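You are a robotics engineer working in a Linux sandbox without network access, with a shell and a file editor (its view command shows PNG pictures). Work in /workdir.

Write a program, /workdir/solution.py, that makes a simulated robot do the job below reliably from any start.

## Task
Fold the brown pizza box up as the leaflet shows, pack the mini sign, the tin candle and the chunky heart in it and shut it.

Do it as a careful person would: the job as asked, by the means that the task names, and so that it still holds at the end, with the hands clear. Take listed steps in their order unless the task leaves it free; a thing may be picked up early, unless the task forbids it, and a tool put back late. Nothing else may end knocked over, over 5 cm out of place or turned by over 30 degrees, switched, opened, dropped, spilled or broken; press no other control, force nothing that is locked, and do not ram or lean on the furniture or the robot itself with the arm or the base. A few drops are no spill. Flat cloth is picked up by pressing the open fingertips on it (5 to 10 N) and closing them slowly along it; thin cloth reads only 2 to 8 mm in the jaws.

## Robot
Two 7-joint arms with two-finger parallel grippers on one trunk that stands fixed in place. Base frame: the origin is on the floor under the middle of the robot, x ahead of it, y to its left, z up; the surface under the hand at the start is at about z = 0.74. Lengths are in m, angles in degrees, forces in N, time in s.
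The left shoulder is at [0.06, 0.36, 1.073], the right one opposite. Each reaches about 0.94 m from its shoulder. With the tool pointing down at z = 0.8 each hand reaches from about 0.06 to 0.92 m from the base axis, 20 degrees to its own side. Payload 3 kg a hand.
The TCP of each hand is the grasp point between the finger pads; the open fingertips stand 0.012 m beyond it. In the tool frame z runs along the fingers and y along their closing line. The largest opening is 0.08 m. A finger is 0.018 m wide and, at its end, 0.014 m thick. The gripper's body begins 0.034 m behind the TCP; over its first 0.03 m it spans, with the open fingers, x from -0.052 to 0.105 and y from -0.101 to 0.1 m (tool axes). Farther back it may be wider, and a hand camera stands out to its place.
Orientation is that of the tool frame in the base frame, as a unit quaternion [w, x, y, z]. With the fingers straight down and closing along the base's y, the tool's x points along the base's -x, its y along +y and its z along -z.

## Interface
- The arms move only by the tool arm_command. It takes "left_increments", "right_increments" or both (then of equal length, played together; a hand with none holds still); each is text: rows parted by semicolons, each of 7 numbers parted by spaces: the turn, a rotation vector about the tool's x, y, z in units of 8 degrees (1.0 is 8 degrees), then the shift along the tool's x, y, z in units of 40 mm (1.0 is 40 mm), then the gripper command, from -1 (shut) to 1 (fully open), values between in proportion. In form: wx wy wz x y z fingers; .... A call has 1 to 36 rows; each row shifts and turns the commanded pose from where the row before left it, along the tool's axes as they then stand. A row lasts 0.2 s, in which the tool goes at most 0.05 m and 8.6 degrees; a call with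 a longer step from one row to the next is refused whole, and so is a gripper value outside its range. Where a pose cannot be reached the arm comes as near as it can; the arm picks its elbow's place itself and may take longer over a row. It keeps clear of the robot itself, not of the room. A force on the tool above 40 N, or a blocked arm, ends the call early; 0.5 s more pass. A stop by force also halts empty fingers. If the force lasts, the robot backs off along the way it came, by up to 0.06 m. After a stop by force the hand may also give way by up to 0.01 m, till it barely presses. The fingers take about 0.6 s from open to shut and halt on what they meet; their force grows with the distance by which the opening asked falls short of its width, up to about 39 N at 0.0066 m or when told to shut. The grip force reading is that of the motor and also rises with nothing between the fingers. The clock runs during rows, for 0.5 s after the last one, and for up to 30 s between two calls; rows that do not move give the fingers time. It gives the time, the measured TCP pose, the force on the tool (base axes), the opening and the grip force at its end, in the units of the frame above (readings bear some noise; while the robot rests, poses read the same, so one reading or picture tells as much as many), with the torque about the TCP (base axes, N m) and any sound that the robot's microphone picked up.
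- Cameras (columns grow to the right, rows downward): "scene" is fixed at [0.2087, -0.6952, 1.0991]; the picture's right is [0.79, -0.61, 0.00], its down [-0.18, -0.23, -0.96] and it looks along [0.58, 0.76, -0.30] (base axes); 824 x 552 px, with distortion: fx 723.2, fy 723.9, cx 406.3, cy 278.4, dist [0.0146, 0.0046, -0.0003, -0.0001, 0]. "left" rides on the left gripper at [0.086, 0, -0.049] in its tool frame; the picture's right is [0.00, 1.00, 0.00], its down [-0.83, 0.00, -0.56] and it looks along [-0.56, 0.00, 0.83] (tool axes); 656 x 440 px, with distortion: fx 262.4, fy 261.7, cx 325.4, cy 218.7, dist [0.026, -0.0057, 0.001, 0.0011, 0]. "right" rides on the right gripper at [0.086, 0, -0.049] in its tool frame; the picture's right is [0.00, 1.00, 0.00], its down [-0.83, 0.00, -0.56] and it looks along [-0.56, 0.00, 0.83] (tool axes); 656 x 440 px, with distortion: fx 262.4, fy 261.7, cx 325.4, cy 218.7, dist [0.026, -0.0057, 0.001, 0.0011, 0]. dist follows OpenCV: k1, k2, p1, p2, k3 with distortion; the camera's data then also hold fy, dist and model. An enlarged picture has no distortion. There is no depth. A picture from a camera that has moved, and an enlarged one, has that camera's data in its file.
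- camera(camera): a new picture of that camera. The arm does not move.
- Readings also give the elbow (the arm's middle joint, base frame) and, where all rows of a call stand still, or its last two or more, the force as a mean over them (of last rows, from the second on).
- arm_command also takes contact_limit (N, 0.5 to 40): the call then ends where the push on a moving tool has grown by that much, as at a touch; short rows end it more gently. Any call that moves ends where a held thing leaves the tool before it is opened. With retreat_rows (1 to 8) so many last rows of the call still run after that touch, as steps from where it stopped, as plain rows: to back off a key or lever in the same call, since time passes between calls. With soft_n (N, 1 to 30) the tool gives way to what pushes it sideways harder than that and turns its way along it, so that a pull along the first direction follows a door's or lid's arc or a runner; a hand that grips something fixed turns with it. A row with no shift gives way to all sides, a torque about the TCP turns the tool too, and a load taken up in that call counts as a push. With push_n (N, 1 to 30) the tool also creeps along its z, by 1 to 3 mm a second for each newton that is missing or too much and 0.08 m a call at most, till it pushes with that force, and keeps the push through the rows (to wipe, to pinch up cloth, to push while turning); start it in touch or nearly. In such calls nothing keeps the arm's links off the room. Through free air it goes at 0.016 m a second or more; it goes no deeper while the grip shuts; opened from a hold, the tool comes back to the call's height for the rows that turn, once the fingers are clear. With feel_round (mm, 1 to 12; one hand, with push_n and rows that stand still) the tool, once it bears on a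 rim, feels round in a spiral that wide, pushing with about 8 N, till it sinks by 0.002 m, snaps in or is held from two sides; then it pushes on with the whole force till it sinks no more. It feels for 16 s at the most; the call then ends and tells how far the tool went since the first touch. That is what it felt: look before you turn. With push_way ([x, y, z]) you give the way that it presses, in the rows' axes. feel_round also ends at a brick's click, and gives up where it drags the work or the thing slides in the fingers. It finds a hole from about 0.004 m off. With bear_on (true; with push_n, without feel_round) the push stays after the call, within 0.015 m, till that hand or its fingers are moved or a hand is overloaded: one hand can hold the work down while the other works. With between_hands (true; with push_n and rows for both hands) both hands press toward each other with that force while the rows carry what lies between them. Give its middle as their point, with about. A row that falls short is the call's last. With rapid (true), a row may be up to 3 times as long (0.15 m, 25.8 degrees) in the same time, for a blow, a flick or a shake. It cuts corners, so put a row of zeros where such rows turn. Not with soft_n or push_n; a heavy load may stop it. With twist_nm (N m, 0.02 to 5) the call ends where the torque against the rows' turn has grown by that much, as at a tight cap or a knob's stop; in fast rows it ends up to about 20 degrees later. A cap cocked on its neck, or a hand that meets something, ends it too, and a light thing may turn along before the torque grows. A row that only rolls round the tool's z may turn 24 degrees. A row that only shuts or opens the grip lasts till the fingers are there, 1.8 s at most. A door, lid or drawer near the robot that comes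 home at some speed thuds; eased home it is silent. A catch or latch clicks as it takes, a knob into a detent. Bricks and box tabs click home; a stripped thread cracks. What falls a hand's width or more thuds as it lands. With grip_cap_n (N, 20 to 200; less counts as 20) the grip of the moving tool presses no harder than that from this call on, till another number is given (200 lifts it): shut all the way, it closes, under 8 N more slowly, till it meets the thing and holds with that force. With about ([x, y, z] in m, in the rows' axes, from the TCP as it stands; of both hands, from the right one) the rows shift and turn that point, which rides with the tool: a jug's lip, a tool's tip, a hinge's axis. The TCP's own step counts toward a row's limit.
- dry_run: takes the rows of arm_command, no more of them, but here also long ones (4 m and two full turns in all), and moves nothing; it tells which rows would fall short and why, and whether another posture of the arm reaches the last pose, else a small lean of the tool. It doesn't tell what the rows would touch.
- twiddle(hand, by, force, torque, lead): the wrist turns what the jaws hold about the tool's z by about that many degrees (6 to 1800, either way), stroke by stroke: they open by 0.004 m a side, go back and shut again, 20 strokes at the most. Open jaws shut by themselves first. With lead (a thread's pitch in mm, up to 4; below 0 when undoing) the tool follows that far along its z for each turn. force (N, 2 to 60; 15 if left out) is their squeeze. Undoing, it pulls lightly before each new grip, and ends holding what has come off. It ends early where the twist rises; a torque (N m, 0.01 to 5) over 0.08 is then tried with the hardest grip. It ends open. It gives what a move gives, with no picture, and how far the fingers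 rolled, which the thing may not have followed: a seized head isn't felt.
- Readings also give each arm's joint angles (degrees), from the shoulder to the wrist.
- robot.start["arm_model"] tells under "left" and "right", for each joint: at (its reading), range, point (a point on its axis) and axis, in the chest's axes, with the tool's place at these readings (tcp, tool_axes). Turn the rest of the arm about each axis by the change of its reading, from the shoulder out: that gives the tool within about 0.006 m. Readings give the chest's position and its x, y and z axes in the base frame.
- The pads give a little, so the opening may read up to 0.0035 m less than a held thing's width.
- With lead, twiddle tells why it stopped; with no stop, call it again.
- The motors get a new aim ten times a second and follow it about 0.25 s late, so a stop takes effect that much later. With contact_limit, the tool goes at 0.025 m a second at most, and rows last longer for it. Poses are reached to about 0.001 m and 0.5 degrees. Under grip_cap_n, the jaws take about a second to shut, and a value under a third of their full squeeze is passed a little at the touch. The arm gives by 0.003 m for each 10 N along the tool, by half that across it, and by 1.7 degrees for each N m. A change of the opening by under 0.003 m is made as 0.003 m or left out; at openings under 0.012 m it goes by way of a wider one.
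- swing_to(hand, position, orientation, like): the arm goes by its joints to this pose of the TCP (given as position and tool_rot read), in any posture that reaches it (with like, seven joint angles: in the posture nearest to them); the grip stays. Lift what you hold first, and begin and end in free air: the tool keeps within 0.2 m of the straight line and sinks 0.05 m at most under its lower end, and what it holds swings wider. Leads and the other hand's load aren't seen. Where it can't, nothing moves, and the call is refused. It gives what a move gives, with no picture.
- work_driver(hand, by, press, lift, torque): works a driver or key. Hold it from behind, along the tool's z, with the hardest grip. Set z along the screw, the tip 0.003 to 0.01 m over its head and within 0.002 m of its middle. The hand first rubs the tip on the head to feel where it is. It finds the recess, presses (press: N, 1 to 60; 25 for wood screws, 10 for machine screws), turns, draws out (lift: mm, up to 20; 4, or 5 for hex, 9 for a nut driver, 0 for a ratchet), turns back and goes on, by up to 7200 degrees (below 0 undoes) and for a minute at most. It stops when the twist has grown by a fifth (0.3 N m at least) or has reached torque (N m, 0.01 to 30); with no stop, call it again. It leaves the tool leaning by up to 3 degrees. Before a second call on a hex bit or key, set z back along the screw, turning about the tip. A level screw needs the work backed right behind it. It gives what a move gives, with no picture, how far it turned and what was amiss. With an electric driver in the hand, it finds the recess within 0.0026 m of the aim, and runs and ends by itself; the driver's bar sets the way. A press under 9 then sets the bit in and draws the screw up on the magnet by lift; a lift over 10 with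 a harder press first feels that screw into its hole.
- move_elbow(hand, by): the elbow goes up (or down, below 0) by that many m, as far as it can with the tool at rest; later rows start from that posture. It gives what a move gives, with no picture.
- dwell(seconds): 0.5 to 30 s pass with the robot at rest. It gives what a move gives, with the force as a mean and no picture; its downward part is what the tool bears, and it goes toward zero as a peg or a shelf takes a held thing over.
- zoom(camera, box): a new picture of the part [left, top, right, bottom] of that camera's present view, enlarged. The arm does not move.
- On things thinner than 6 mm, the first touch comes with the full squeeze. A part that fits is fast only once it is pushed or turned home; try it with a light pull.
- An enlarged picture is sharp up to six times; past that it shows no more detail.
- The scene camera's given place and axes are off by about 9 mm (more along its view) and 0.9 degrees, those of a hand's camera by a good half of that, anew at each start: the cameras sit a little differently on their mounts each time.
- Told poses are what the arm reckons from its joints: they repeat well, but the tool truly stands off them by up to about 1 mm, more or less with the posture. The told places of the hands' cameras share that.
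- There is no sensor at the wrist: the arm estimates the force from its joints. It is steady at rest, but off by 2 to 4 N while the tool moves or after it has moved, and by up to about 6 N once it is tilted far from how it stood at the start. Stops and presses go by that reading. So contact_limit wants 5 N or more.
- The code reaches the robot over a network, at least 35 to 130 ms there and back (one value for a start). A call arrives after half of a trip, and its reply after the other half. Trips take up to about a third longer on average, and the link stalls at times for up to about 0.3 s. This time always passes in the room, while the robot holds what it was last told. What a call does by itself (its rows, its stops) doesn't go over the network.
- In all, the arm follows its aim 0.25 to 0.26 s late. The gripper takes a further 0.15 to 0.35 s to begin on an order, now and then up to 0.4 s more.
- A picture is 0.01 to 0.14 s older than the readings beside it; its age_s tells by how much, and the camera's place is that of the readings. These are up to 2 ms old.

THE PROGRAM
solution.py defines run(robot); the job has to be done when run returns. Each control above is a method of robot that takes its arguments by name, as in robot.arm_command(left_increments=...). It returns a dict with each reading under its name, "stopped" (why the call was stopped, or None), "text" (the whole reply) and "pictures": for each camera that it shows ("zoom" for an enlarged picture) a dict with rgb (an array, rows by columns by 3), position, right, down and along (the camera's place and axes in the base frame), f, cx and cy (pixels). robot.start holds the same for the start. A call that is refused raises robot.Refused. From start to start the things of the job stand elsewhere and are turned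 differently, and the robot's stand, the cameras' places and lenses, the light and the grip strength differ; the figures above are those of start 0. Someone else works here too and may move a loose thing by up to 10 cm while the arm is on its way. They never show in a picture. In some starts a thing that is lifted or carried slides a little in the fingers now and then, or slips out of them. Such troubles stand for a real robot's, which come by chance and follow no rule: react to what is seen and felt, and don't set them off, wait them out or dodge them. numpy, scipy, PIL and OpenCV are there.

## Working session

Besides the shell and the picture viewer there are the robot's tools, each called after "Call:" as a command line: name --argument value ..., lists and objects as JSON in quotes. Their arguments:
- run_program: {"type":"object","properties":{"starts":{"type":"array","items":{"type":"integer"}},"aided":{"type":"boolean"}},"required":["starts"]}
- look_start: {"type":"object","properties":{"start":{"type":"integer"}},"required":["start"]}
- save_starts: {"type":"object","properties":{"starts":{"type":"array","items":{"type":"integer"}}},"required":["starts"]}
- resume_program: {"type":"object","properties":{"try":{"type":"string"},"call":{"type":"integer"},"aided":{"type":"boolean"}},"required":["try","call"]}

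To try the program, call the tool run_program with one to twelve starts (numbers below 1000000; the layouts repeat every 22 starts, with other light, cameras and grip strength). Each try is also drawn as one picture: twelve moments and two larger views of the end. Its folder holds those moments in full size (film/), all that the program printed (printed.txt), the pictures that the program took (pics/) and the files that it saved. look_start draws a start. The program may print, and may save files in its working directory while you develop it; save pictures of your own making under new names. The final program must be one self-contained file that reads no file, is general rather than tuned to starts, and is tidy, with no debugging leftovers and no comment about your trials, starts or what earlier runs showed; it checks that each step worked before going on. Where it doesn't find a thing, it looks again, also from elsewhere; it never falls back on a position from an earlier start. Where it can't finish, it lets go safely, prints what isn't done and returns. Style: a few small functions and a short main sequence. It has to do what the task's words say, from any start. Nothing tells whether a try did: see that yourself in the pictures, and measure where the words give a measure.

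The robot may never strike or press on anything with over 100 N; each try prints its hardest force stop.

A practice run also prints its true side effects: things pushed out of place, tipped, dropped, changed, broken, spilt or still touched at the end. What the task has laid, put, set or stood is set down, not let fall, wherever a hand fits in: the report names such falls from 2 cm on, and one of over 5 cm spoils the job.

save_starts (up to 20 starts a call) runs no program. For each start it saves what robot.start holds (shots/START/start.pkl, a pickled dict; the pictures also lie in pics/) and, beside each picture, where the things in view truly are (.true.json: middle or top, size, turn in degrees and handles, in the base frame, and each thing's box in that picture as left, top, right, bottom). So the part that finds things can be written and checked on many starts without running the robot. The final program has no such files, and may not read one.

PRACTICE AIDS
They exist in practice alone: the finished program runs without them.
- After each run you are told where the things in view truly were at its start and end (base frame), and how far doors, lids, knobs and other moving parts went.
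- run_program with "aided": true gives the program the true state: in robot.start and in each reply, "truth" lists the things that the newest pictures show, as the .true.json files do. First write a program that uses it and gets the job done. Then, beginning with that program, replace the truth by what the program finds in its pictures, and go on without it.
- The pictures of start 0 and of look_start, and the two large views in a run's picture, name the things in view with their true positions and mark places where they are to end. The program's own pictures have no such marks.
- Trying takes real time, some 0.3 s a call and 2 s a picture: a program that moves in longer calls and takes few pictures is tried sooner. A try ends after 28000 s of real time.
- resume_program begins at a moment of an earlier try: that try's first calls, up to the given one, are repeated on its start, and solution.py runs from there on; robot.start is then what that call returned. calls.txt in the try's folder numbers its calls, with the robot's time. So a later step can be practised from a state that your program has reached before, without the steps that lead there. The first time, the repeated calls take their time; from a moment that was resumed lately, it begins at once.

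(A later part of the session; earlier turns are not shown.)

```bash
cd /workdir && cat dev/b_vis.py
```

```text
# ------------------------------------------------------------------ seeing

XS, YS = np.arange(330, 1150, 4.0), np.arange(-680, 640, 4.0)


class View:
    """A hand camera's picture, its colours measured against the table's grey.

    `mount` holds the camera's errors: a turn, a shift, and by how many pixels colours bleed."""

    def __init__(self, picture, mount):
        self.mount = mount
        self.eye, self.axes = vec(*picture['position']) * 1000, np.array([picture[k] for k in ('right', 'down', 'along')])
        self.f, self.c = vec(picture['f'], picture['fy']), vec(picture['cx'], picture['cy'])
        K = vec([self.f[0], 0, self.c[0]], [0, self.f[1], self.c[1]], [0, 0, 1])
        rgb = cv2.GaussianBlur(cv2.undistort(picture['rgb'], K, vec(*picture['dist'])).astype(np.float32) + 1, (0, 0), 0.8)
        sample = self.plan(rgb, np.arange(540, 920, 4), np.arange(-440, 400, 4), 0).reshape(-1, 3)
        sample = sample[sample.min(1) > 50] if (sample.min(1) > 50).any() else rgb.reshape(-1, 3)
        warmth = sample[:, 0] / sample[:, 2]
        self.rgb = rgb / np.median(sample[warmth < np.percentile(warmth, 10) + 0.1], 0)
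        red, green, blue = np.moveaxis(self.rgb, 2, 0)
        light, self.warmth = self.rgb.mean(2), red - blue
        self.brown = np.clip(self.warmth / light / 0.15 - 0.7, 0, 1) * (red < 1.8 * green)
        # These two are above 1 on what is red or white, and below it on the table and the card.
        self.red = (red - 2 * green + blue) / light / 0.3
        self.white = light / 1.13 * np.clip(2 - self.warmth / light / 0.11, 0, 1)

    def pixel(self, P):
        q = (P - self.eye) @ self.axes.T @ turn(*self.mount[:3]) + self.mount[3:6]
        return q[..., :2] / np.maximum(q[..., 2:], 1) * self.f + self.c

    def ground(self, uv):
        """Where the rays through these pixels meet the table's plane."""
        back = turn(*self.mount[:3]).T @ self.axes
        eye = self.eye - self.mount[3:6] @ back
        ray = np.concatenate([(uv - self.c) / self.f, np.ones_like(uv[..., :1])], -1) @ back
        return eye + ray * (TOP - eye[2]) / np.minimum(ray[..., 2:], -0.01)

    @staticmethod
    def read(image, uv):
        """The image at these pixels; NaN at its rim and where the open fingers are."""
        values = cv2.remap(image.astype(np.float32), uv.astype(np.float32), None, cv2.INTER_LINEAR)
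        u, v = abs(uv[..., 0] / image.shape[1] - 0.5), uv[..., 1] / image.shape[0]
        values[(u > 0.475) | (v < 0.03) | (v > np.interp(u, (0.12, 0.13, 0.25, 0.475), (0.97, 0.64, 0.64, 0.9)))] = np.nan
        return values

    def plan(self, image, xs, ys, z):
        """The image as a map of the level z above the table."""
        return self.read(image, self.pixel(grid(xs, ys, [TOP + z])[:, :, 0]))

    def card(self, table):
        """For each pixel, from -1 to 1, whether it shows card. Beyond the table's edge, the floor is a redder brown."""
        uv = grid(*map(np.arange, self.brown.shape))[..., ::-1].astype(float)
        over_table = table.holds(self.ground(uv))
        hue = cv2.blur((self.rgb[..., 1] - self.rgb[..., 2]) / np.maximum(self.warmth, 0.01), (5, 5))
        usual = np.median(np.r_[hue[over_table & (self.brown > 0.9)], 0.58])
        likely = np.where(over_table, 1, np.clip((hue - usual) / 0.03 + 1.3, -1, 1))
        return np.nan_to_num(self.read(self.brown * (1 + likely) - 1, uv))

    def hide(self, points):
        """Take no notice of the colours of the thing that these points span."""
        hidden = cv2.dilate(fill(self.brown.shape, [hull(np.clip(self.pixel(points), -2000, 2000))]), np.ones((13, 13))) > 0
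        self.white[hidden] = self.brown[hidden] = np.nan

    def silhouette(self, box):
        return fill(self.brown.shape, [self.pixel(box.panel(*face)) for face in box.faces()])


def grid(*axes):
    return np.stack(np.meshgrid(*axes, indexing='ij'), -1)


def hull(points):
    return cv2.convexHull(points.astype(np.float32))[:, 0]


def fill(shape, polygons):
    mask = np.zeros(shape, np.float32)
    for polygon in polygons:
        cv2.fillPoly(mask, [np.round(np.clip(polygon, -2000, 2000) * 16).astype(np.int32)], 1, shift=4)
    return mask


def cells(points):
    """Row and column of these places in a map over XS and YS."""
    return (points[..., :2] - (XS[0], YS[0])) / (XS[1] - XS[0])


def covered(polygons, margin):
    """The map of what lies within `margin` of these polygons."""
    free = 1 - fill((len(XS), len(YS)), [cells(polygon)[:, ::-1] for polygon in polygons])
    return cv2.distanceTransform(free.astype(np.uint8), cv2.DIST_L2, 5) * (XS[1] - XS[0]) <= margin


def common(views, colour, xs, ys, z):
    """How much of a colour all the views that see a place find there."""
    return np.nan_to_num(np.fmin.reduce([view.plan(getattr(view, colour), xs, ys, z) for view in views]))


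def above(plan, level):
    return np.clip((plan - level) / 0.12 + 0.5, 0, 1)


def match(plan, xs, ys, shape, yaws, rim, shadow=()):
    """The frame in which a shape best matches a map, and how much it stands out from its rim (0 to 1).

    What the shape covers when shifted by `shadow` may look like it or not."""
    cell, best = xs[1] - xs[0], []
    half, width = int((norm(np.concatenate(shape), axis=1).max() + 3 * rim) / cell), int(rim / cell) * 2 + 1
    plan = np.pad(plan, half)
    for yaw in yaws:
        polygons = [polygon @ turn(0, 0, yaw)[:2, :2].T for polygon in shape]
        shadows = [hull(np.r_[polygon, polygon + shadow]) for polygon in polygons if len(shadow)]
        inside, most = (fill((2 * half + 1,) * 2, [p[:, ::-1] / cell + half for p in some]) for some in (polygons, polygons + shadows))
        around = cv2.dilate(most, cv2.getStructuringElement(cv2.MORPH_ELLIPSE, (width, width))) - most
        _, score, _, (j, i) = cv2.minMaxLoc(cv2.matchTemplate(plan, inside / inside.sum() - around / around.sum(), cv2.TM_CCORR))
        best.append((score, xs[i], ys[j], yaw))
    score, *pose = max(best)
    return Frame(*pose), score


class Table:
    """The top's edges: the first long line in front of the flat blank, and two lines the top's width apart."""

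    WIDTH = 818

    def __init__(self, views, box):
        maps = np.array([view.plan(view.rgb, XS, YS, 0) for view in views])
        maps[:, covered(box.outlines(), 12)] = np.nan
        across = self.lines(maps[:, :, abs(YS + 40) < 380], 30) * (XS < box.at(0, -80)[0])
        if across.max() < 0.1:
            raise Stopped("the table's edge was not seen")
        self.near = np.average(XS, weights=across ** 2 * (abs(XS - XS[across >= 0.1].max() + 3) < 6))
        along = self.lines(maps[:, abs(XS - self.near - 200) < 185].swapaxes(1, 2), 10)
        rights = np.arange(YS[0], YS[-1] - self.WIDTH)
        both = np.interp(rights, YS, along) * np.interp(rights + self.WIDTH, YS, along)
        if both.max() < 0.02:
            raise Stopped("the table's sides were not seen")
        self.right, self.left = rights[both.argmax()] + vec(0, self.WIDTH)

    @staticmethod
    def lines(maps, least):
        """For each row of the maps, the change of colour across most of it, in the view that shows it best."""
        steps = norm(maps[:, 2:] - maps[:, :-2], axis=-1)
        return np.pad(np.max([[np.percentile(row[row > 0], 35) if (row > 0).sum() > least else 0 for row in rows] for rows in steps], 0), 1)

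    def holds(self, P, margin=0):
        return (P[..., 0] > self.near + margin) & (P[..., 1] > self.right + margin) & (P[..., 1] < self.left - margin)


def find_leaflet(views, box, table):
    """Points all over the leaflet, which leans back from its lower edge."""
    where = table.holds(grid(XS, YS), 10) & (abs(XS - table.near - 400) < 130)[:, None] & ~covered(box.outlines(), 4)
    printed = [np.maximum(above(view.plan(view.white, XS, YS, 5), 1), view.plan(view.brown, XS, YS, 5)) for view in views]
    foot, score = match(np.nan_to_num(np.fmin.reduce(printed)) * where, XS, YS, [vec(*rect(0, 24, -210, 210))], range(-30, 31, 2), 28, (400, 0))
    if score < 0.4:
        raise Stopped('the leaflet was not seen')
    return np.array([foot.at(0.5 * z, y, z) for y in range(-210, 211, 12) for z in range(0, 270, 12)])


def find_box(views, angles):
    """Roughly where the box is, from the brown that is seen."""
    footprint = [outline[:, :2] for outline in Box(0, 0, 0, angles).outlines() if outline[:, 2].max() < TOP + 70]
    frame, _ = match(common(views, 'brown', XS, YS, 3), XS, YS, footprint, range(-180, 180, 3), 20)
    return Box(*frame.o[:2], frame.yaw, angles)


def guess_angles(views, box, table, expected):
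    """Bend these creases so that the silhouette best covers what looks like card and spares what does not."""
    evidence = [view.card(table) for view in views]

    def support(bent):
        surprise = sum(abs(bent.angles[crease] - angle) for crease, angle in expected.items())
        return sum((view.silhouette(bent) * e).sum() for view, e in zip(views, evidence)) - 4 * surprise

    box = max(box.bent(expected), box.bent({crease: box.angles.get(crease, 0) for crease in expected}), key=support)
    for crease in expected:
        box = max(box, *[box.bent({crease: angle}) for angle in range(0, 111, 10)], key=support)
    return box


def edge_marks(view, box, reach):
    """Points on the box's silhouette, panel by panel, with where their edge is seen and the way across it."""
    mask, steps, marks = view.silhouette(box), np.arange(-reach - 2, reach + 2.1, 0.5), []
    for name, face in box.faces():
        points, sides = along_outline(face, 5)
        uv = view.pixel(box.panel(name, points))
        along = view.pixel(box.panel(name, points + 0.01 * sides)) - uv
        across = along[:, ::-1] * (1, -1) / (norm(along, axis=1, keepdims=True) + 1e-9)
        cover = view.read(mask, uv[:, None] + across[:, None] * vec(-4, -2, 2, 4)[:, None])
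        across *= np.where(cover[:, :1] > 0.5, 1, -1)
        warmth, brown = (view.read(image, uv[:, None] + across[:, None] * steps[:, None]) for image in (view.warmth, view.brown))
        fall = np.nan_to_num((warmth[:, :-8] - warmth[:, 8:]) * (brown[:, :-8] - brown[:, 8:] > 0.4))
        weights = np.fmax(-np.diff(warmth), 0) ** 2 * (abs(np.arange(len(steps) - 1) - fall.argmax(1)[:, None] - 3.5) < 5)
        seen = uv + across * (weights @ (steps[1:] - 0.25) / (weights.sum(1) + 1e-9))[:, None]
        keep = (abs(cover @ (1, 1, -1, -1)) == 2) & np.isfinite(warmth).all(1) & (fall.max(1) > 0.1)
        if keep.any():
            marks.append((view, name, points[keep], seen[keep], across[keep]))
    return marks


def fit_box(views, box, creases=(), mounts=()):
    """Fit the box's place, these creases and these camera mounts to the edges seen. None if the edges disagree."""
    x = start = vec(*box.o[:2], box.yaw, *[box.angles[crease] for crease in creases], *np.ravel(mounts))
    spread = vec(20, 20, 5, *[4] * len(creases), *[0.5, 0.5, 0.5, 5, 5, 7, 1] * len(mounts))

    def state(x):
        for mount, value in zip(mounts, x[3 + len(creases):].reshape(-1, 7)):
            mount[:] = value
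        return Box(*x[:3], {**box.angles, **dict(zip(creases, x[3:]))})

    def misses(x):
        now = state(x)
        return np.concatenate([[], *[((view.pixel(now.panel(name, points)) - seen) * across).sum(1) + view.mount[6]
                                     for view, name, points, seen, across in marks]])

    for reach in (14, 10, 6, 6):
        marks = [mark for view in views for mark in edge_marks(view, state(x), reach)]
        x = least_squares(lambda x: np.r_[np.arctan(misses(x) * 4 / reach) * reach / 4, (x - start) / spread], x, x_scale=spread, max_nfev=8).x
    agree = abs(misses(x)) < 2
    return state(x) if agree.sum() > max(70, 0.7 * len(agree)) else None


class Item:
    """A thing to pack. It is gripped across its own y axis, and looks the same when turned by `period`."""

    def __init__(self, name, colour, outline, height, width, period, spot):
        self.name, self.colour, self.outline, self.height = name, colour, np.array(outline), height
        self.width, self.period, self.spot, self.frame = width, period, spot, None

    def points(self, frame):
        rim = along_outline(self.outline, 8)[0]
        return np.array([frame.at(*p, z) for p in rim for z in (self.height - 12, self.height)])

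    def gone(self, views):
        """Whether bare table shows where the item was."""
        top = np.array([[self.frame.at(*p, self.height) for p in along_outline(0.7 * self.outline, 4)[0]]])
        own, brown = (vec(*[view.read(getattr(view, colour), view.pixel(top)).mean() for view in views]) for colour in (self.colour, 'brown'))
        return ((own < 1) & (brown < 0.2)).any() and not (own > 1).any()

    def best_match(self, views, xs, ys, yaws, flank=()):
        """Where the item's top matches best, be it in light or in shade; None if it is not clearly seen."""
        lettering = np.ones((int(2.5 / (xs[1] - xs[0])) * 2 + 1,) * 2)
        plan = cv2.morphologyEx(common(views, self.colour, xs, ys, self.height), cv2.MORPH_CLOSE, lettering)
        matches = [match(above(plan, level), xs, ys, [self.outline], yaws, 10, flank) for level in (0.7, 0.85, 1, 1.12)]
        frame, score = max(matches, key=lambda found: found[1])
        return frame if score > 0.72 else None

    def find(self, views, table):
        """Look for the item all over the table; True if it is seen."""
        xs, ys = np.arange(table.near - 20, table.near + 530, 2.5), np.arange(table.right - 20, table.left + 20, 2.5)
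        frame = self.best_match(views, xs, ys, range(0, self.period, 6))
        if frame:
            self.frame = frame
            self.sight(min(views, key=lambda view: norm(view.eye - frame.o)), 70)
        return bool(frame)

    def sight(self, view, around=150):
        """Place the item exactly from one close view, in which its flanks show too; True if it is seen."""
        frame = self.frame
        for reach, cell in ((around, 2), (60, 0.7)):
            xs, ys = (np.arange(-reach, reach, cell) + frame.o[i] for i in (0, 1))
            yaws = range(0, self.period, 6) if cell > 1 else frame.yaw + np.arange(-6, 6.1, 1.5) * (self.period > 1)
            frame = self.best_match([view], xs, ys, yaws, (view.eye - frame.o)[:2] * self.height / (view.eye[2] - TOP))
            if not frame:
                return False
        self.frame = frame
        return True


def things_to_pack():
    """The items, each with its place in the box and the heading of the hand that sets it there."""
    a = np.arange(0, 360, 10)
    heart = np.c_[28 * sin(a) ** 3, 1.76 * (2.5 + 13 * cos(a) - 5 * cos(2 * a) - 2 * cos(3 * a) - cos(4 * a))]
    return [Item('mini sign', 'white', rect(-45, 45, -25, 25), 22, 49.3, 180, (28, 19, 270)),
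            Item('tin candle', 'white', 25.5 * np.c_[cos(a), sin(a)], 32, 52.7, 1, (-42, 25, 360)),
            Item('chunky heart', 'red', heart, 20, 48.8, 360, (-26, -47, 90))]
```

```bash
cd /workdir && cat dev/c_job.py
```

```text
# ------------------------------------------------------------------ keeping track

# Where the left and the right hand look from: x, y, height of the fingertips, heading.
OVER_TABLE = (((520, 200, 280, 180), (520, -240, 280, 180)), ((690, 340, 280, 90), (690, -390, 280, 270)))
OVER_BLANK = (((10, 150, 230, 90), (10, -300, 230, 270)),)
OVER_TRAY = (((0, 90, 240, 90), (-150, -160, 250, 180)),)
OVER_STATION = (((-70, 20, 240, 180), (170, -30, 240, 360)),)


class Job:
    """The hands, and what is known of the table and the things on it."""

    def __init__(self, robot):
        self.robot = robot
        self.hands = self.left, self.right = Hand(robot, 'left'), Hand(robot, 'right')
        self.left.other, self.right.other = self.right, self.left
        self.items, self.packed, self.locked = things_to_pack(), [], {}
        self.box = self.table = self.leaflet = self.station = None
        self.stances = OVER_BLANK

    def view(self, hand):
        view = View(self.robot.camera(camera=hand.name)['pictures'][hand.name], hand.mount)
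        if self.leaflet is not None:
            view.hide(self.leaflet)
        return view

    def views(self, frame, stances, aside=0):
        """Pictures from these stances; with `aside`, from so much higher and farther out."""
        views = []
        for pair in stances:
            ways = {}
            for hand, (x, y, z, heading) in zip(self.hands, pair):
                p, R, w = frame.tool(x, y + aside * hand.side, z + aside, heading)
                ways[hand] = hand.path([(vec(*hand.p[:2], max(p[2], hand.p[2])), None, None), (p, R, w)])
            with suppress(Stopped):
                play(ways)
            views += [self.view(hand) for hand in self.hands]
        return views

    def survey(self):
        """Find the blank, the table, the leaflet and the items, and learn how the cameras sit."""
        for aside in (0, 40, -40, 80):
            for hand in self.hands:
                hand.mount[:] = 0
            views = self.views(ROOM, OVER_TABLE, aside)
            self.box = fit_box(views, find_box(views, {}), mounts=[hand.mount for hand in self.hands])
            with suppress(Stopped):
                if self.box:
                    self.table = Table(views, self.box)
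                    self.leaflet = find_leaflet(views, self.box, self.table)
                    break
        else:
            raise Unfinished('the blank, the table and the leaflet were not all found')
        for view in views:
            view.hide(self.leaflet)
        for item in self.items:
            self.search(item, views)

    def search(self, item, views=()):
        """Find the item in these views, or else in new ones."""
        for aside in (0, -70, 60, -120, None):
            if views and any(item.find(some, self.table) for some in (views, *zip(views))):
                return
            if aside is not None:
                views = self.views(ROOM, OVER_TABLE, aside if self.stances is OVER_BLANK else abs(aside))
        raise Unfinished('the %s was not found' % item.name)

    def look(self, expected):
        """See where the box is now and how it is bent, given the creases that should have changed. Check on the items."""
        for aside in (0, 70, 130):
            views = self.views(self.box, self.stances, aside)
            seen = self.measure(views, self.box, expected) or self.measure(views, find_box(views, self.box.bent(expected).angles), expected)
            if seen:
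                self.box = seen
                for item in self.items:
                    if item not in self.packed and item.gone(views):
                        self.search(item, views)
                return
        raise Unfinished('the box was not recognised')

    def measure(self, views, place, expected):
        box = guess_angles(views, self.box.moved(place), self.table, expected)
        return fit_box(views, box, [crease for crease in box.angles if crease not in self.locked])

    def let_go(self):
        """Open what is gripped and take both hands off the work, the one that pushed first."""
        for hand in sorted(self.hands, key=lambda hand: -norm(hand.way_out)):
            with suppress(Stopped):
                if hand.w == 0 and hand.width > 1:
                    hand.jaws(min(80, hand.width + 20))
                if hand.way_out.any():
                    hand.leave(hand.way_out)
            with suppress(Stopped):
                hand.leave(vec(0, 0, max(0, TOP + 130 - hand.p[2])))
            hand.way_out = np.zeros(3)

    def stand_back(self, *hands):
        """Wait high up, each hand on its own side."""
        play({hand: hand.path([(vec(*hand.p[:2], max(hand.p[2], TOP + 260)), None, None),
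                               ROOM.tool(self.table.near + 110, 30 + 400 * hand.side, 260, 180 - 90 * hand.side)]) for hand in hands})


# ------------------------------------------------------------------ carrying

# Where the card and the hands come near the table during the folding, in the box's frame.
WORKROOM = [rect(-150, 150, -305, 190), rect(0, 185, 35, 115), rect(0, 172, -300, -240), rect(-95, 95, 0, 205),
            rect(-25, 25, 0, 285), rect(-150, 135, -392, 0), rect(-30, 70, -425, 0)]


class Grip:
    """How a hand holds an item: its heading in the item's frame, and its lean about and across the closing line."""

    def __init__(self, hand, item, heading, pitch=0, roll=0):
        self.hand, self.item, self.heading, self.pitch, self.roll = hand, item, heading, pitch, roll
        self.opening = item.width + 22

    def pose(self, frame, z=0, width=None):
        height = max(9, self.item.height - 19) + 0.3 * abs(self.roll)
        return frame.sub(0, 0, self.heading).tool(0, 0, z + height, 0, (-self.pitch, self.roll), self.opening if width is None else width)

    def clearance(self, frame, obstacles):
        """How far the hand stays off the obstacles; below zero if it is out of reach or would meet the table."""
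        p, R, w = self.pose(frame)
        to_shoulder = (self.hand.shoulder - p) @ R + (0, 0, 210)
        if np.hypot(norm(to_shoulder[:2]) - 88, to_shoulder[2]) > 708:
            return -1
        parts = [((-9, 9), (s * w / 2, s * (w / 2 + 15)), (-8, 12)) for s in (1, -1)]
        parts += [((-30, 30), (-100, 100), (-90, -34)), ((-52, 105), (-30, 30), (-100, -50)), ((-50, 50), (-50, 50), (-280, -100))]
        points = np.concatenate([grid(*[np.linspace(a, b, 2 + int(abs(b - a) / 18)) for a, b in part]).reshape(-1, 3) for part in parts]) @ R.T + p
        return obstacles.query(points)[0].min() if points[:, 2].min() > TOP + 2 else -1


def obstacles_to(job, item):
    card = np.concatenate([along_outline(outline, 8)[0] for outline in job.box.outlines()])
    others = [other.points(other.frame) for other in job.items if other is not item]
    return cKDTree(np.concatenate([job.leaflet, card[card[:, 2] > TOP + 8], *others]))


def way_to(job, hand, pose, z):
    """The way, at the height z, to above a pose, by a lane that is clear of both the leaflet and the lid."""
    (x, y, _), R, w = pose
    lane = job.table.near + 180
    return [(vec(*hand.p[:2], z), None, None), (vec(lane, hand.p[1], z), None, None), (vec(lane, y, z), R, w), (vec(x, y, z), R, w)]


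def choose_grip(job, item):
    """The plainest grip that is within reach and clear of other things."""
    obstacles, options = obstacles_to(job, item), []
    for hand in job.hands:
        for heading in range(0, 360, 15 if item.period == 1 else 180):
            for pitch, roll in grid((0, -8, 8, 16, 24, 32, 40, 46), (0, 5, -5, 10, -10)).reshape(-1, 2):
                grip = Grip(hand, item, heading, pitch, roll)
                room = grip.clearance(item.frame, obstacles)
                twist = abs(hand.angles(grip.pose(item.frame)[1])[0] - 180 + 60 * hand.side)
                if room > 0 and twist < 170:
                    options.append((3 * abs(pitch) + 6 * abs(roll) + 500 / min(room, 30) + twist / 20 + abs(item.frame.o[1] - hand.shoulder[1]) / 5, grip))
    for _, grip in sorted(options, key=lambda option: option[0])[:40]:
        pose = grip.pose(item.frame)
        if grip.hand.can(*way_to(job, grip.hand, pose, TOP + 260)[:3], (pose[0] - 100 * pose[1][:, 2], None, None), pose):
            return grip
    raise Unfinished('the %s is out of reach' % item.name)


def sight(job, grip, frame):
    """Look at the item from just behind the grip; True if it is seen."""
    p, R, _ = grip.pose(frame)
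    grip.hand.go((p - 100 * R[:, 2], R, 80))
    grip.item.frame = frame
    return grip.item.sight(job.view(grip.hand))


def pick(job, item):
    """Take hold of the item, which may not be where it was seen last. Gives the grip."""
    for _ in range(5):
        grip, known = choose_grip(job, item), item.frame
        hand = grip.hand
        job.stand_back(*[other for other in job.hands if other is not hand])
        hand.go(*way_to(job, hand, grip.pose(known), TOP + 260)[:3])
        if not sight(job, grip, known):
            job.search(item)
            continue
        turned = (item.frame.yaw - known.yaw + item.period / 2) % item.period - item.period / 2
        item.frame = Frame(*item.frame.o[:2], known.yaw + turned)
        if norm(item.frame.o - known.o) < 15 and abs(turned) < 12:
            p, R, w = grip.pose(item.frame)
            hand.go((p - 40 * R[:, 2], R, w))
            if not hand.go((p, R, w), step=5, contact_limit=10):
                hand.jaws(0)
                if abs(hand.width - item.width) < 4:
                    return grip
                hand.jaws(80)
            hand.go((p - 100 * R[:, 2], R, 80))
    raise Unfinished('the %s could not be gripped' % item.name)


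def lower(job, grip, frame, level):
    """Carry the item over what stands in its way and lower it until it touches. Gives how much too high that is."""
    hand, grip.roll = grip.hand, 0
    p, R, w = grip.pose(frame, level, 0)
    clear = 62 if job.box.angles else 42
    hand.go(*way_to(job, hand, (p, R, w), p[2] - level + clear), step=25, swing=6)
    if abs(hand.width - grip.item.width) > 8:
        raise Stopped('the %s has slipped' % grip.item.name)
    hand.go((p + vec(0, 0, 5), R, w), step=5, contact_limit=8) or hand.touch(12)
    return hand.pose()[0][2] - p[2]


def release(job, grip, frame, gap):
    hand = grip.hand
    hand.shift(vec(0, 0, 0.5))
    hand.jaws(hand.width + gap)
    hand.shift(-70 * hand.R[:, 2], step=20)
    sight(job, grip, frame) or job.search(grip.item)


def workroom(job):
    """The map of where no item may stand: round the folding station, and on the box's way there."""
    polygons = [np.array([job.station.at(*corner) for corner in polygon]) for polygon in WORKROOM]
    for share in np.linspace(0, 1, 25):
        polygons += job.box.moved(job.box.toward(job.station, share)).outlines()
    return covered(polygons, 6)


def within(area, points):
    return area[tuple(np.clip(cells(points).round().astype(int), 0, np.subtract(area.shape, 1)).T)].any()


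def parking_place(job, grip):
    """The nearest place out of the way at which the item can be set down, and later taken with an upright hand."""
    item, hand, obstacles = grip.item, grip.hand, obstacles_to(job, grip.item)
    taken = cv2.dilate(workroom(job).astype(np.uint8), np.ones((5, 5))) > 0
    places = grid(XS[::3], YS[::3])
    places = places[job.table.holds(places, 30) & ~taken[::3, ::3] & (norm(places - hand.shoulder[:2], axis=-1) < 792)]
    options = [(norm(place - item.frame.o[:2]) + abs(by) / 2, *place, item.frame.yaw + by) for place in places for by in range(-180, 180, 30)]
    for least in (25, 12, 5):
        for _, *pose in sorted(options):
            frame = Frame(*pose)
            points = item.points(frame)
            if within(taken, points) or not job.table.holds(points, -3).all() or obstacles.query(points)[0].min() < least + 10:
                continue
            grips = Grip(hand, item, grip.heading, grip.pitch), Grip(hand, item, grip.heading)
            if all(g.clearance(frame, obstacles) > least for g in grips) and hand.can(*way_to(job, hand, grips[0].pose(frame), TOP + 70), grips[0].pose(frame)):
                return frame
    return item.frame


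def park(job, grip):
    frame = parking_place(job, grip)
    lower(job, grip, frame, 0)
    release(job, grip, frame, 20)


def carry(job, item, put):
    """Pick the item and put it somewhere. If that goes wrong, let go of it low and find it again."""
    try:
        put(job, pick(job, item))
    except Stopped:
        for hand in job.hands:
            if hand.w == 0 and hand.width > 10:
                with suppress(Stopped):
                    hand.touch(90)
        job.let_go()
        job.search(item)


def make_room(job):
    """Move the items that are in the way of the folding."""
    for _ in range(8):
        area = workroom(job)
        blocking = [item for item in job.items if within(area, item.points(item.frame))]
        if not blocking:
            return
        carry(job, min(blocking, key=lambda item: item.frame.o[0]), park)
    raise Unfinished('there is no room to fold the box')


def put_in_box(job, grip):
    """Set the item on its spot in the box. One that is held askew, or meets something, is set aside for a new grip."""
    item, (x, y, heading) = grip.item, grip.item.spot
    if grip.pitch:
        return park(job, grip)
    frame = job.box.sub(x, y, heading - grip.heading)
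    if lower(job, grip, frame, 3) > 9:
        return park(job, grip)
    release(job, grip, frame, 7)


def pack(job, item):
    for _ in range(6):
        carry(job, item, put_in_box)
        job.look({})
        x, y, _ = job.box.local(item.points(item.frame)).T
        if abs(x).max() < 80 and -88 < y.min() and y.max() < 78:
            return job.packed.append(item)
    raise Unfinished('the %s is not in the box' % item.name)
```

```bash
cd /workdir && cat dev/d_steps.py
```

```text
# ------------------------------------------------------------------ folding

TRAY = {'far side': 89, 'near side': 89, 'far front ear': 90, 'near front ear': 90, 'front wall': 89.3, 'wall top': 90, 'inner wall': 89.3}


def hold(hand, box, x, y, heading, lean=0, width=80, z=3):
    """Press the fingertips on the card and keep pressing, so that the box stays put."""
    hand.enter(box.tool(x, y, z + 3 + 9 * sin(lean), heading, lean * vec(cos(heading), sin(heading)), width))
    hand.touch()
    out = (hand.p - hand.shoulder) * (1, 1, 0)
    hand.go((hand.p - 2.4 * out / norm(out), None, None), STILL, STILL, STILL, push=vec(0, 0, -28), bear_on=True)


class Pad:
    """A hand that works a panel with the pad of its outer finger. The crease's frame has x pointing outward."""

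    def __init__(self, hand, crease, v, heading, slant):
        self.hand, self.crease, self.v, self.slant = hand, crease, v, slant
        self.A = attitude(heading, slant * cos(heading), slant * sin(heading))
        hand.way_out = crease.R @ vec(25, 0, 0)

    def tip(self, width):
        return vec(9 * np.sign(self.slant), np.sign(self.A[0, 1]) * width / 2, 12)

    def stance(self, angle, under):
        """The lean and the opening that keep the rest of the hand clear at this angle of the panel."""
        return np.interp(angle, (40, 135), (20 if under else 3, 22)), np.interp(angle, (45, 100), (80, 45))

    def pose(self, u, z, angle=0, under=False):
        lean, width = self.stance(angle, under)
        R = self.crease.R @ turn(0, lean, 0) @ self.A
        return self.crease.at(u, self.v, z) - R @ self.tip(width), R, width

    def where(self):
        return self.crease.local(self.hand.point(*self.tip(self.hand.width)))


class Flank(Pad):
    """The same with the flank of the shut fingers."""

    def __init__(self, hand, crease, v):
        super().__init__(hand, crease, v, 0, 0)

    def tip(self, width):
        return vec(-9, 0, 12)

    def stance(self, angle, under):
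        return np.interp(angle, (8, 55), (0, 20)), 0


def bite(pad, length, force, down=0):
    """Set the fingertip on the table beside the panel's edge and push against the edge. Gives the table's level."""
    pad.hand.go(pad.pose(length + 4, 5))
    pad.hand.touch()
    level = pad.where()[2]
    if not down:
        pad.hand.shift(vec(0, 0, 0.5))
    pad.hand.go(*[STILL] * 7, push=pad.crease.R @ vec(-force, 0, -down))
    return level


def lift_edge(pad, length):
    """Raise a flat panel's edge by friction, so that it stays a little up and a fingertip gets under it."""
    hand, R = pad.hand, pad.crease.R
    hand.enter(pad.pose(length + 4, 5))
    for force in (15, 17, 19, 21):
        level = bite(pad, length, force)
        (u, _, z), start = pad.where(), hand.p
        first, last = np.degrees(np.arcsin(np.clip([(z - level) / length, 21 / length], 0, 1)))
        arc = [length * vec(cos(a) - cos(first), 0, sin(a) - sin(first)) for a in np.linspace(first, last, 9)[1:]]
        hand.go(*[(start + R @ d, None, None) for d in arc], push=R @ vec(-force, 0, 0))
        slipped = u + arc[-1][0] - pad.where()[0]
        hand.leave(R @ vec(22 + max(slipped, 0), 0, 0))
        if slipped < 4:
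            return
        hand.go(pad.pose(length + 4, 12))
    raise Stopped("the fingertip kept slipping off the panel's edge")


def bend(pad, length, now, top, overhangs=False):
    """Carry a panel from the angle `now` round to `top`, and ease it back to where it comes to rest."""
    hand, under, offset = pad.hand, overhangs or now > 14, 0

    def at(angle):
        lean = pad.stance(angle, under)[0]
        lap = np.interp(angle, (35, 70), (12 if under else 4, 8))
        r, lower = (length, lap) if angle < 90 - lean else (length - lap, 0)
        u = r * cos(angle) + 1.5 * sin(angle) - lower * sin(lean) - np.interp(angle, (35, 90), (3, 0) if under else (0, -5))
        z = r * sin(angle) + 1.5 - 1.5 * cos(angle) - lower * cos(lean)
        p, R, w = pad.pose(u, z if overhangs or not under else max(z, 3), angle, under)
        return p + offset, R, w

    if under:
        hand.enter(pad.pose(length + 8, -12 if overhangs else 5, 0, under))
        hand.go(at(0 if overhangs else 10), step=8)
    else:
        lift_edge(pad, length)
        bite(pad, length, 15)
        offset = hand.p - at(4)[0]
    hand.go(*[at(a) for a in np.r_[np.arange(8, 50, 5), np.linspace(53, top, 14)]], STILL)
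    hand.go(*[at(a) for a in np.linspace(top, 0.55 * top - 6, 7)])


def fold_far_side(left, right, box):
    hold(right, box, -30, -30, 235, 20)
    bend(Pad(left, box.sub(86.6, 0, 0), 70, 90, 15), 48, box.angles.get('far side', 0), 160)


def fold_near_side(left, right, box):
    hold(left, box, 20, 55, 90)
    bend(Pad(right, box.sub(-86.6, 0, 180), 80, 90, 20), 48, 0, 160, overhangs=True)


def sweep_ear(hand, box, ear, heading, lean, top):
    """Swing an ear inward with the shut fingers, which just touch its outer face all the way."""
    s, e = np.sign(PANELS[ear][3][0][0]), PANELS[ear][2][1]
    corners = grid((9, -9), (14, -14), (0, -25)).reshape(-1, 3) @ attitude(heading, *lean).T
    way = []
    for angle in (-45, *np.linspace(-10, top, 17)):
        angles = {PANELS[ear][0]: max(84, box.angles[PANELS[ear][0]]), ear: angle}
        spot, outward = carried(ear, angles, 111 * s, 132.2 * e), -folded(ear, angles)[0][:, 2]
        tip, level = vec(*spot[:2], 25), outward * (1, 1, 0)
        way.append(box.tool(*(tip - level * ((tip + corners - spot) @ outward).min() / (level @ outward)), heading, lean, 0))
    hand.enter(way[0], height=90, aside=0)
    hand.go(*way[1:], STILL, *way[-2:7:-2])
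    hand.shift(vec(0, 0, 65))


def fold_front_ears(left, right, box):
    hold(right, box, 0, -175, 270)
    for ear in ('far front ear', 'near front ear'):
        sweep_ear(left, box, ear, 90, (0, 15), 150)


def strip_point(wall, kink, r=191.5):
    """A point of the inner wall's outer face, with the front wall raised by `wall` and its top bent by `kink`."""
    inner = min(14, kink / 2)
    return carried('inner wall', {'front wall': wall, 'wall top': kink - inner, 'inner wall': inner}, 0, r)


def crease_front(left, right, box):
    """Bend the front strip at its top. Each round leaves its end higher, so that the next has a safer hold."""
    hold(right, box, 0, -70, 270)
    pad = Pad(left, box.sub(0, 91.5, 90), -6, 90, -6)
    left.enter(pad.pose(104, 5))
    for rest, *stages in (((0, 0), (4, 8), (6, 17), (2, 8)), ((0, 2), (4, 10), (7, 22), (8, 32), (3, 18)),
                          ((1, 6), (4, 14), (8, 26), (13, 38), (19, 50), (25, 58), (14, 38))):
        bite(pad, 100, 13, 4)
        origin = left.p + left.R @ pad.tip(80) - box.R @ strip_point(*rest)
        leans = [box.R @ turn(-0.6 * wall, 0, 0) @ box.R.T @ left.R for wall, _ in stages]
        left.go(*[(origin + box.R @ strip_point(*stage) - R @ pad.tip(80), R, None) for stage, R in zip(stages, leans)], step=4)
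        left.leave(left.way_out)


def roll_front(left, right, box):
    """Roll the front strip over the ears with one finger, the other behind the front wall, and press its tabs home."""
    def finger(y, z, width):
        return box.tool(0, y, z, 180, (0, 18), width, (0, -width / 2 - 14, 10))

    def curl(wall, kink, width):
        point = strip_point(wall, kink) - 13 * vec(0, sin(18), cos(18)) if wall + kink < 72 else strip_point(wall, kink, 178.5)
        return finger(*point[1:], width)

    def astride(y, z, width=28, lean=18):
        return box.tool(0, y, z, 180, (0, lean), width, (0, max(width, 9) / 2, 12))

    hold(right, box, 0, -70, 270)
    left.enter(finger(198, 13, 0), height=110, aside=0)
    left.go(*[curl(*stage) for stage in ((6, 26, 0), (18, 45, 0), (30, 58, 14), (45, 65, 27), (62, 70, 40), (76, 78, 40))], step=4)
    left.go(*[astride(y, 42.5, width, lean) for y, width, lean in ((110, 40, 18), (105, 36, 20), (100, 32, 22), (95.5, 28, 25))], step=3)
    right.leave(vec(0, 0, 75))
    free_ears(right, box)
    left.go(*[astride(*place) for place in ((95.5, 40), (94, 35), (93, 28), (93, 16))], step=3, swing=3)
    left.go(astride(93, 16, lean=0), swing=3)
    lock_front(left, box)


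def lock_front(left, box):
    """Squeeze the front wall, which is between the fingers, and press its top until the tabs click into their slots."""
    for width in (20, 13, 0):
        left.go((None, None, width), STILL, STILL, STILL)
    left.jaws(30)
    left.shift(vec(0, 0, 60))
    hold(left, box, 0, 85.5, 90, z=52)


def press_tabs(left, right, box):
    left.enter(box.tool(0, 88, 16, 180, width=50), 90, 0)
    lock_front(left, box)


def free_ears(right, box):
    """Push the side walls upright, which lets the front ears spring back against the front wall."""
    def beside(x, z):
        return box.tool(x + 14 * np.sign(x), -50, z, 270, (0, -12), 0)

    for s in (-1, 1):
        right.go(beside(112 * s, 75), beside(112 * s, 39))
        right.go(beside(86.5 * s, 39), STILL, STILL, beside(95 * s, 39), step=4)
        right.go(beside(112 * s, 39), beside(112 * s, 75))
    right.shift(vec(0, -150, 45))


def fold_back_ears(left, right, box):
    hold(left, box, 0, 85.5, 90, z=52)
    for ear in ('far back ear', 'near back ear'):
        sweep_ear(right, box, ear, 270, (-10, -20), 176)


# The wings are bent no further than needed: it is their spring against the side walls that holds the lid shut.
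def fold_far_wing(left, right, box):
    hold(left, box, -20, -203, 141, 22, 60)
    bend(Pad(right, box.sub(82, 0, 0), -271, 270, 18), 40.3, box.angles.get('far wing', 0), 104)


def fold_near_wing(left, right, box):
    hold(left, box, 18, -167, 88, 22, 65)
    bend(Pad(right, box.sub(-82, 0, 180), 270, 90, 10), 40.3, 0, 104, overhangs=True)


def fold_flap(left, right, box):
    hold(left, box, 0, -178, 98, 19)
    bend(Flank(right, box.sub(0, -312.5, -90), 25), 39.2, box.angles.get('flap', 0), 170)


def pinch_front(left, box):
    left.enter(box.tool(0, 88, 25, 180, width=36), 90, 0)
    left.jaws(0)
    if not 6 < left.width < 14:
        raise Stopped('the front wall is not between the fingers')


def lid_point(wall, lid, r=312.5):
    return carried('lid', {'back wall': wall, 'lid': lid}, 0, -r)


def behind_lid(box, wall, lid, x, lap):
    """The flank of the shut fingers against the lid's outer face, `lap` short of its end."""
    p = lid_point(wall, lid, 313) - lap * vec(0, -sin(20), cos(20)) if wall + lid < 70 else lid_point(wall, lid, 313 - lap)
    return box.tool(x, *p[1:], 270, (0, -20), 0, (-9, 0, 12))


def lift_lid(left, right, box):
    """Lift the lid by its flap, which bends the back wall enough for a finger to get under the lid."""
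    def at(angle, width=None):
        lean = angle * 0.47
        p = lid_point(angle, 0, 312.5 + min(4, angle / 2)) + 1.5 * vec(0, sin(angle), cos(angle)) + 11 * vec(0, sin(lean), cos(lean))
        return box.tool(0, *p[1:], 180, (0, lean), width)

    now = box.angles.get('back wall', 0)
    pinch_front(left, box)
    left.press(10, bear_on=True)
    right.enter(at(now, 30), 90, 0)
    right.jaws(0)
    if right.width < 1:
        raise Stopped('the flap is not between the fingers')
    right.go(*[at(a) for a in np.r_[np.arange(now + 4, 68, 4), 68, np.arange(62, 16, -4)]])
    right.jaws(30)


def raise_back(left, right, box):
    """Push the lid over, so that the back wall stays raised."""
    def at(total):
        wall = min(total - 5, 85)
        return behind_lid(box, wall, total - wall, 0, np.interp(total, (20, 150), (26, 50)))

    left.enter(box.tool(0, 86.5, 60, 90, (0, 30), 0, (-9, 0, 12)), 90)
    left.touch(14)
    left.press(20, bear_on=True)
    now = box.angles['back wall'] + box.angles['lid']
    p, R, w = at(now)
    right.way_out = box.R @ vec(0, -40, 0)
    right.enter((p + right.way_out, R, w), 130)
    right.go(*[at(a) for a in np.r_[np.arange(now, 138, 3), 138, np.arange(132, 44, -6)]])


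def slide_tray(left, right, box, goal):
    pinch_front(left, box)
    p, R = goal.at(*box.local(left.p)), goal.R @ box.R.T @ left.R
    left.shift(vec(0, 0, 1))
    left.go((p + vec(0, 0, 1), R, None), (p, R, None), STILL, step=8, swing=2)
    left.jaws(36)


# ------------------------------------------------------------------ shutting

def at_wing(box, hand, wall, lid, wing, out):
    """The hand's shut fingers at the outer face of the wing on its side, `out` away from it."""
    s = -hand.side
    name, heading, lean = ('far wing', 375, (36, -4)) if s > 0 else ('near wing', 165, (-36, -4))
    corner = min(grid((9, -9), (14, -14), [12]).reshape(-1, 3), key=lambda c: s * (attitude(heading, *lean) @ c)[0])
    spot = carried(name, {'back wall': wall, 'lid': lid, name: wing}, 109 * s, -274.7)
    return box.tool(*(spot + vec(s * out, 0, 0)), heading, lean, 0, corner)


def tuck_wings(left, right, box):
    """Squeeze both wings in and carry the lid forward by them until they are inside the side walls."""
    wall, lid = box.angles['back wall'], box.angles['lid']
    for hand in (left, right):
        p, R, w = at_wing(box, hand, wall, lid, 40, 40)
        hand.way_out = box.R @ vec(-40 * hand.side, 0, 0)
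        hand.go((vec(*hand.p[:2], TOP + 280), None, None), (p + vec(0, 0, 100), R, w), (p, R, w))
    stages = [(wall, lid, 40, out) for out in (25, 12, 4)] + [(wall, lid, a, -3 * (a - 40) / 55) for a in np.linspace(40, 95, 8)]
    for total in np.linspace(wall + lid, 159, 25)[1:]:
        raised = np.interp(total, (wall + lid, 140), (wall, 88))
        stages.append((raised, total - raised, 95, -3))
    stages += [(88, 71, 95, out) for out in (3, 10, 30)]
    play({hand: [at_wing(box, hand, *stage) for stage in stages] for hand in (left, right)})


def press_lid(left, right, box):
    """Bring the lid down, with the flap pushed in behind the front wall."""
    def on_lid(total):
        return behind_lid(box, 88, total - 88, 20, 50)

    def at_flap(y, z):
        return box.tool(-30, y, z, 90, (0, 32), 0, (-9, 0, 12))

    right.go(on_lid(135), on_lid(150))
    right.go(on_lid(164), STILL, step=5)
    left.go(at_flap(130, 150), at_flap(120, 67))
    left.go(at_flap(76, 67), STILL, step=6)
    right.go(on_lid(171), STILL, step=4)
    left.go(at_flap(100, 70), at_flap(130, 130), step=10)
    right.go(on_lid(176), on_lid(182), STILL, step=4)
    right.shift(vec(0, 0, 10), step=3)
```

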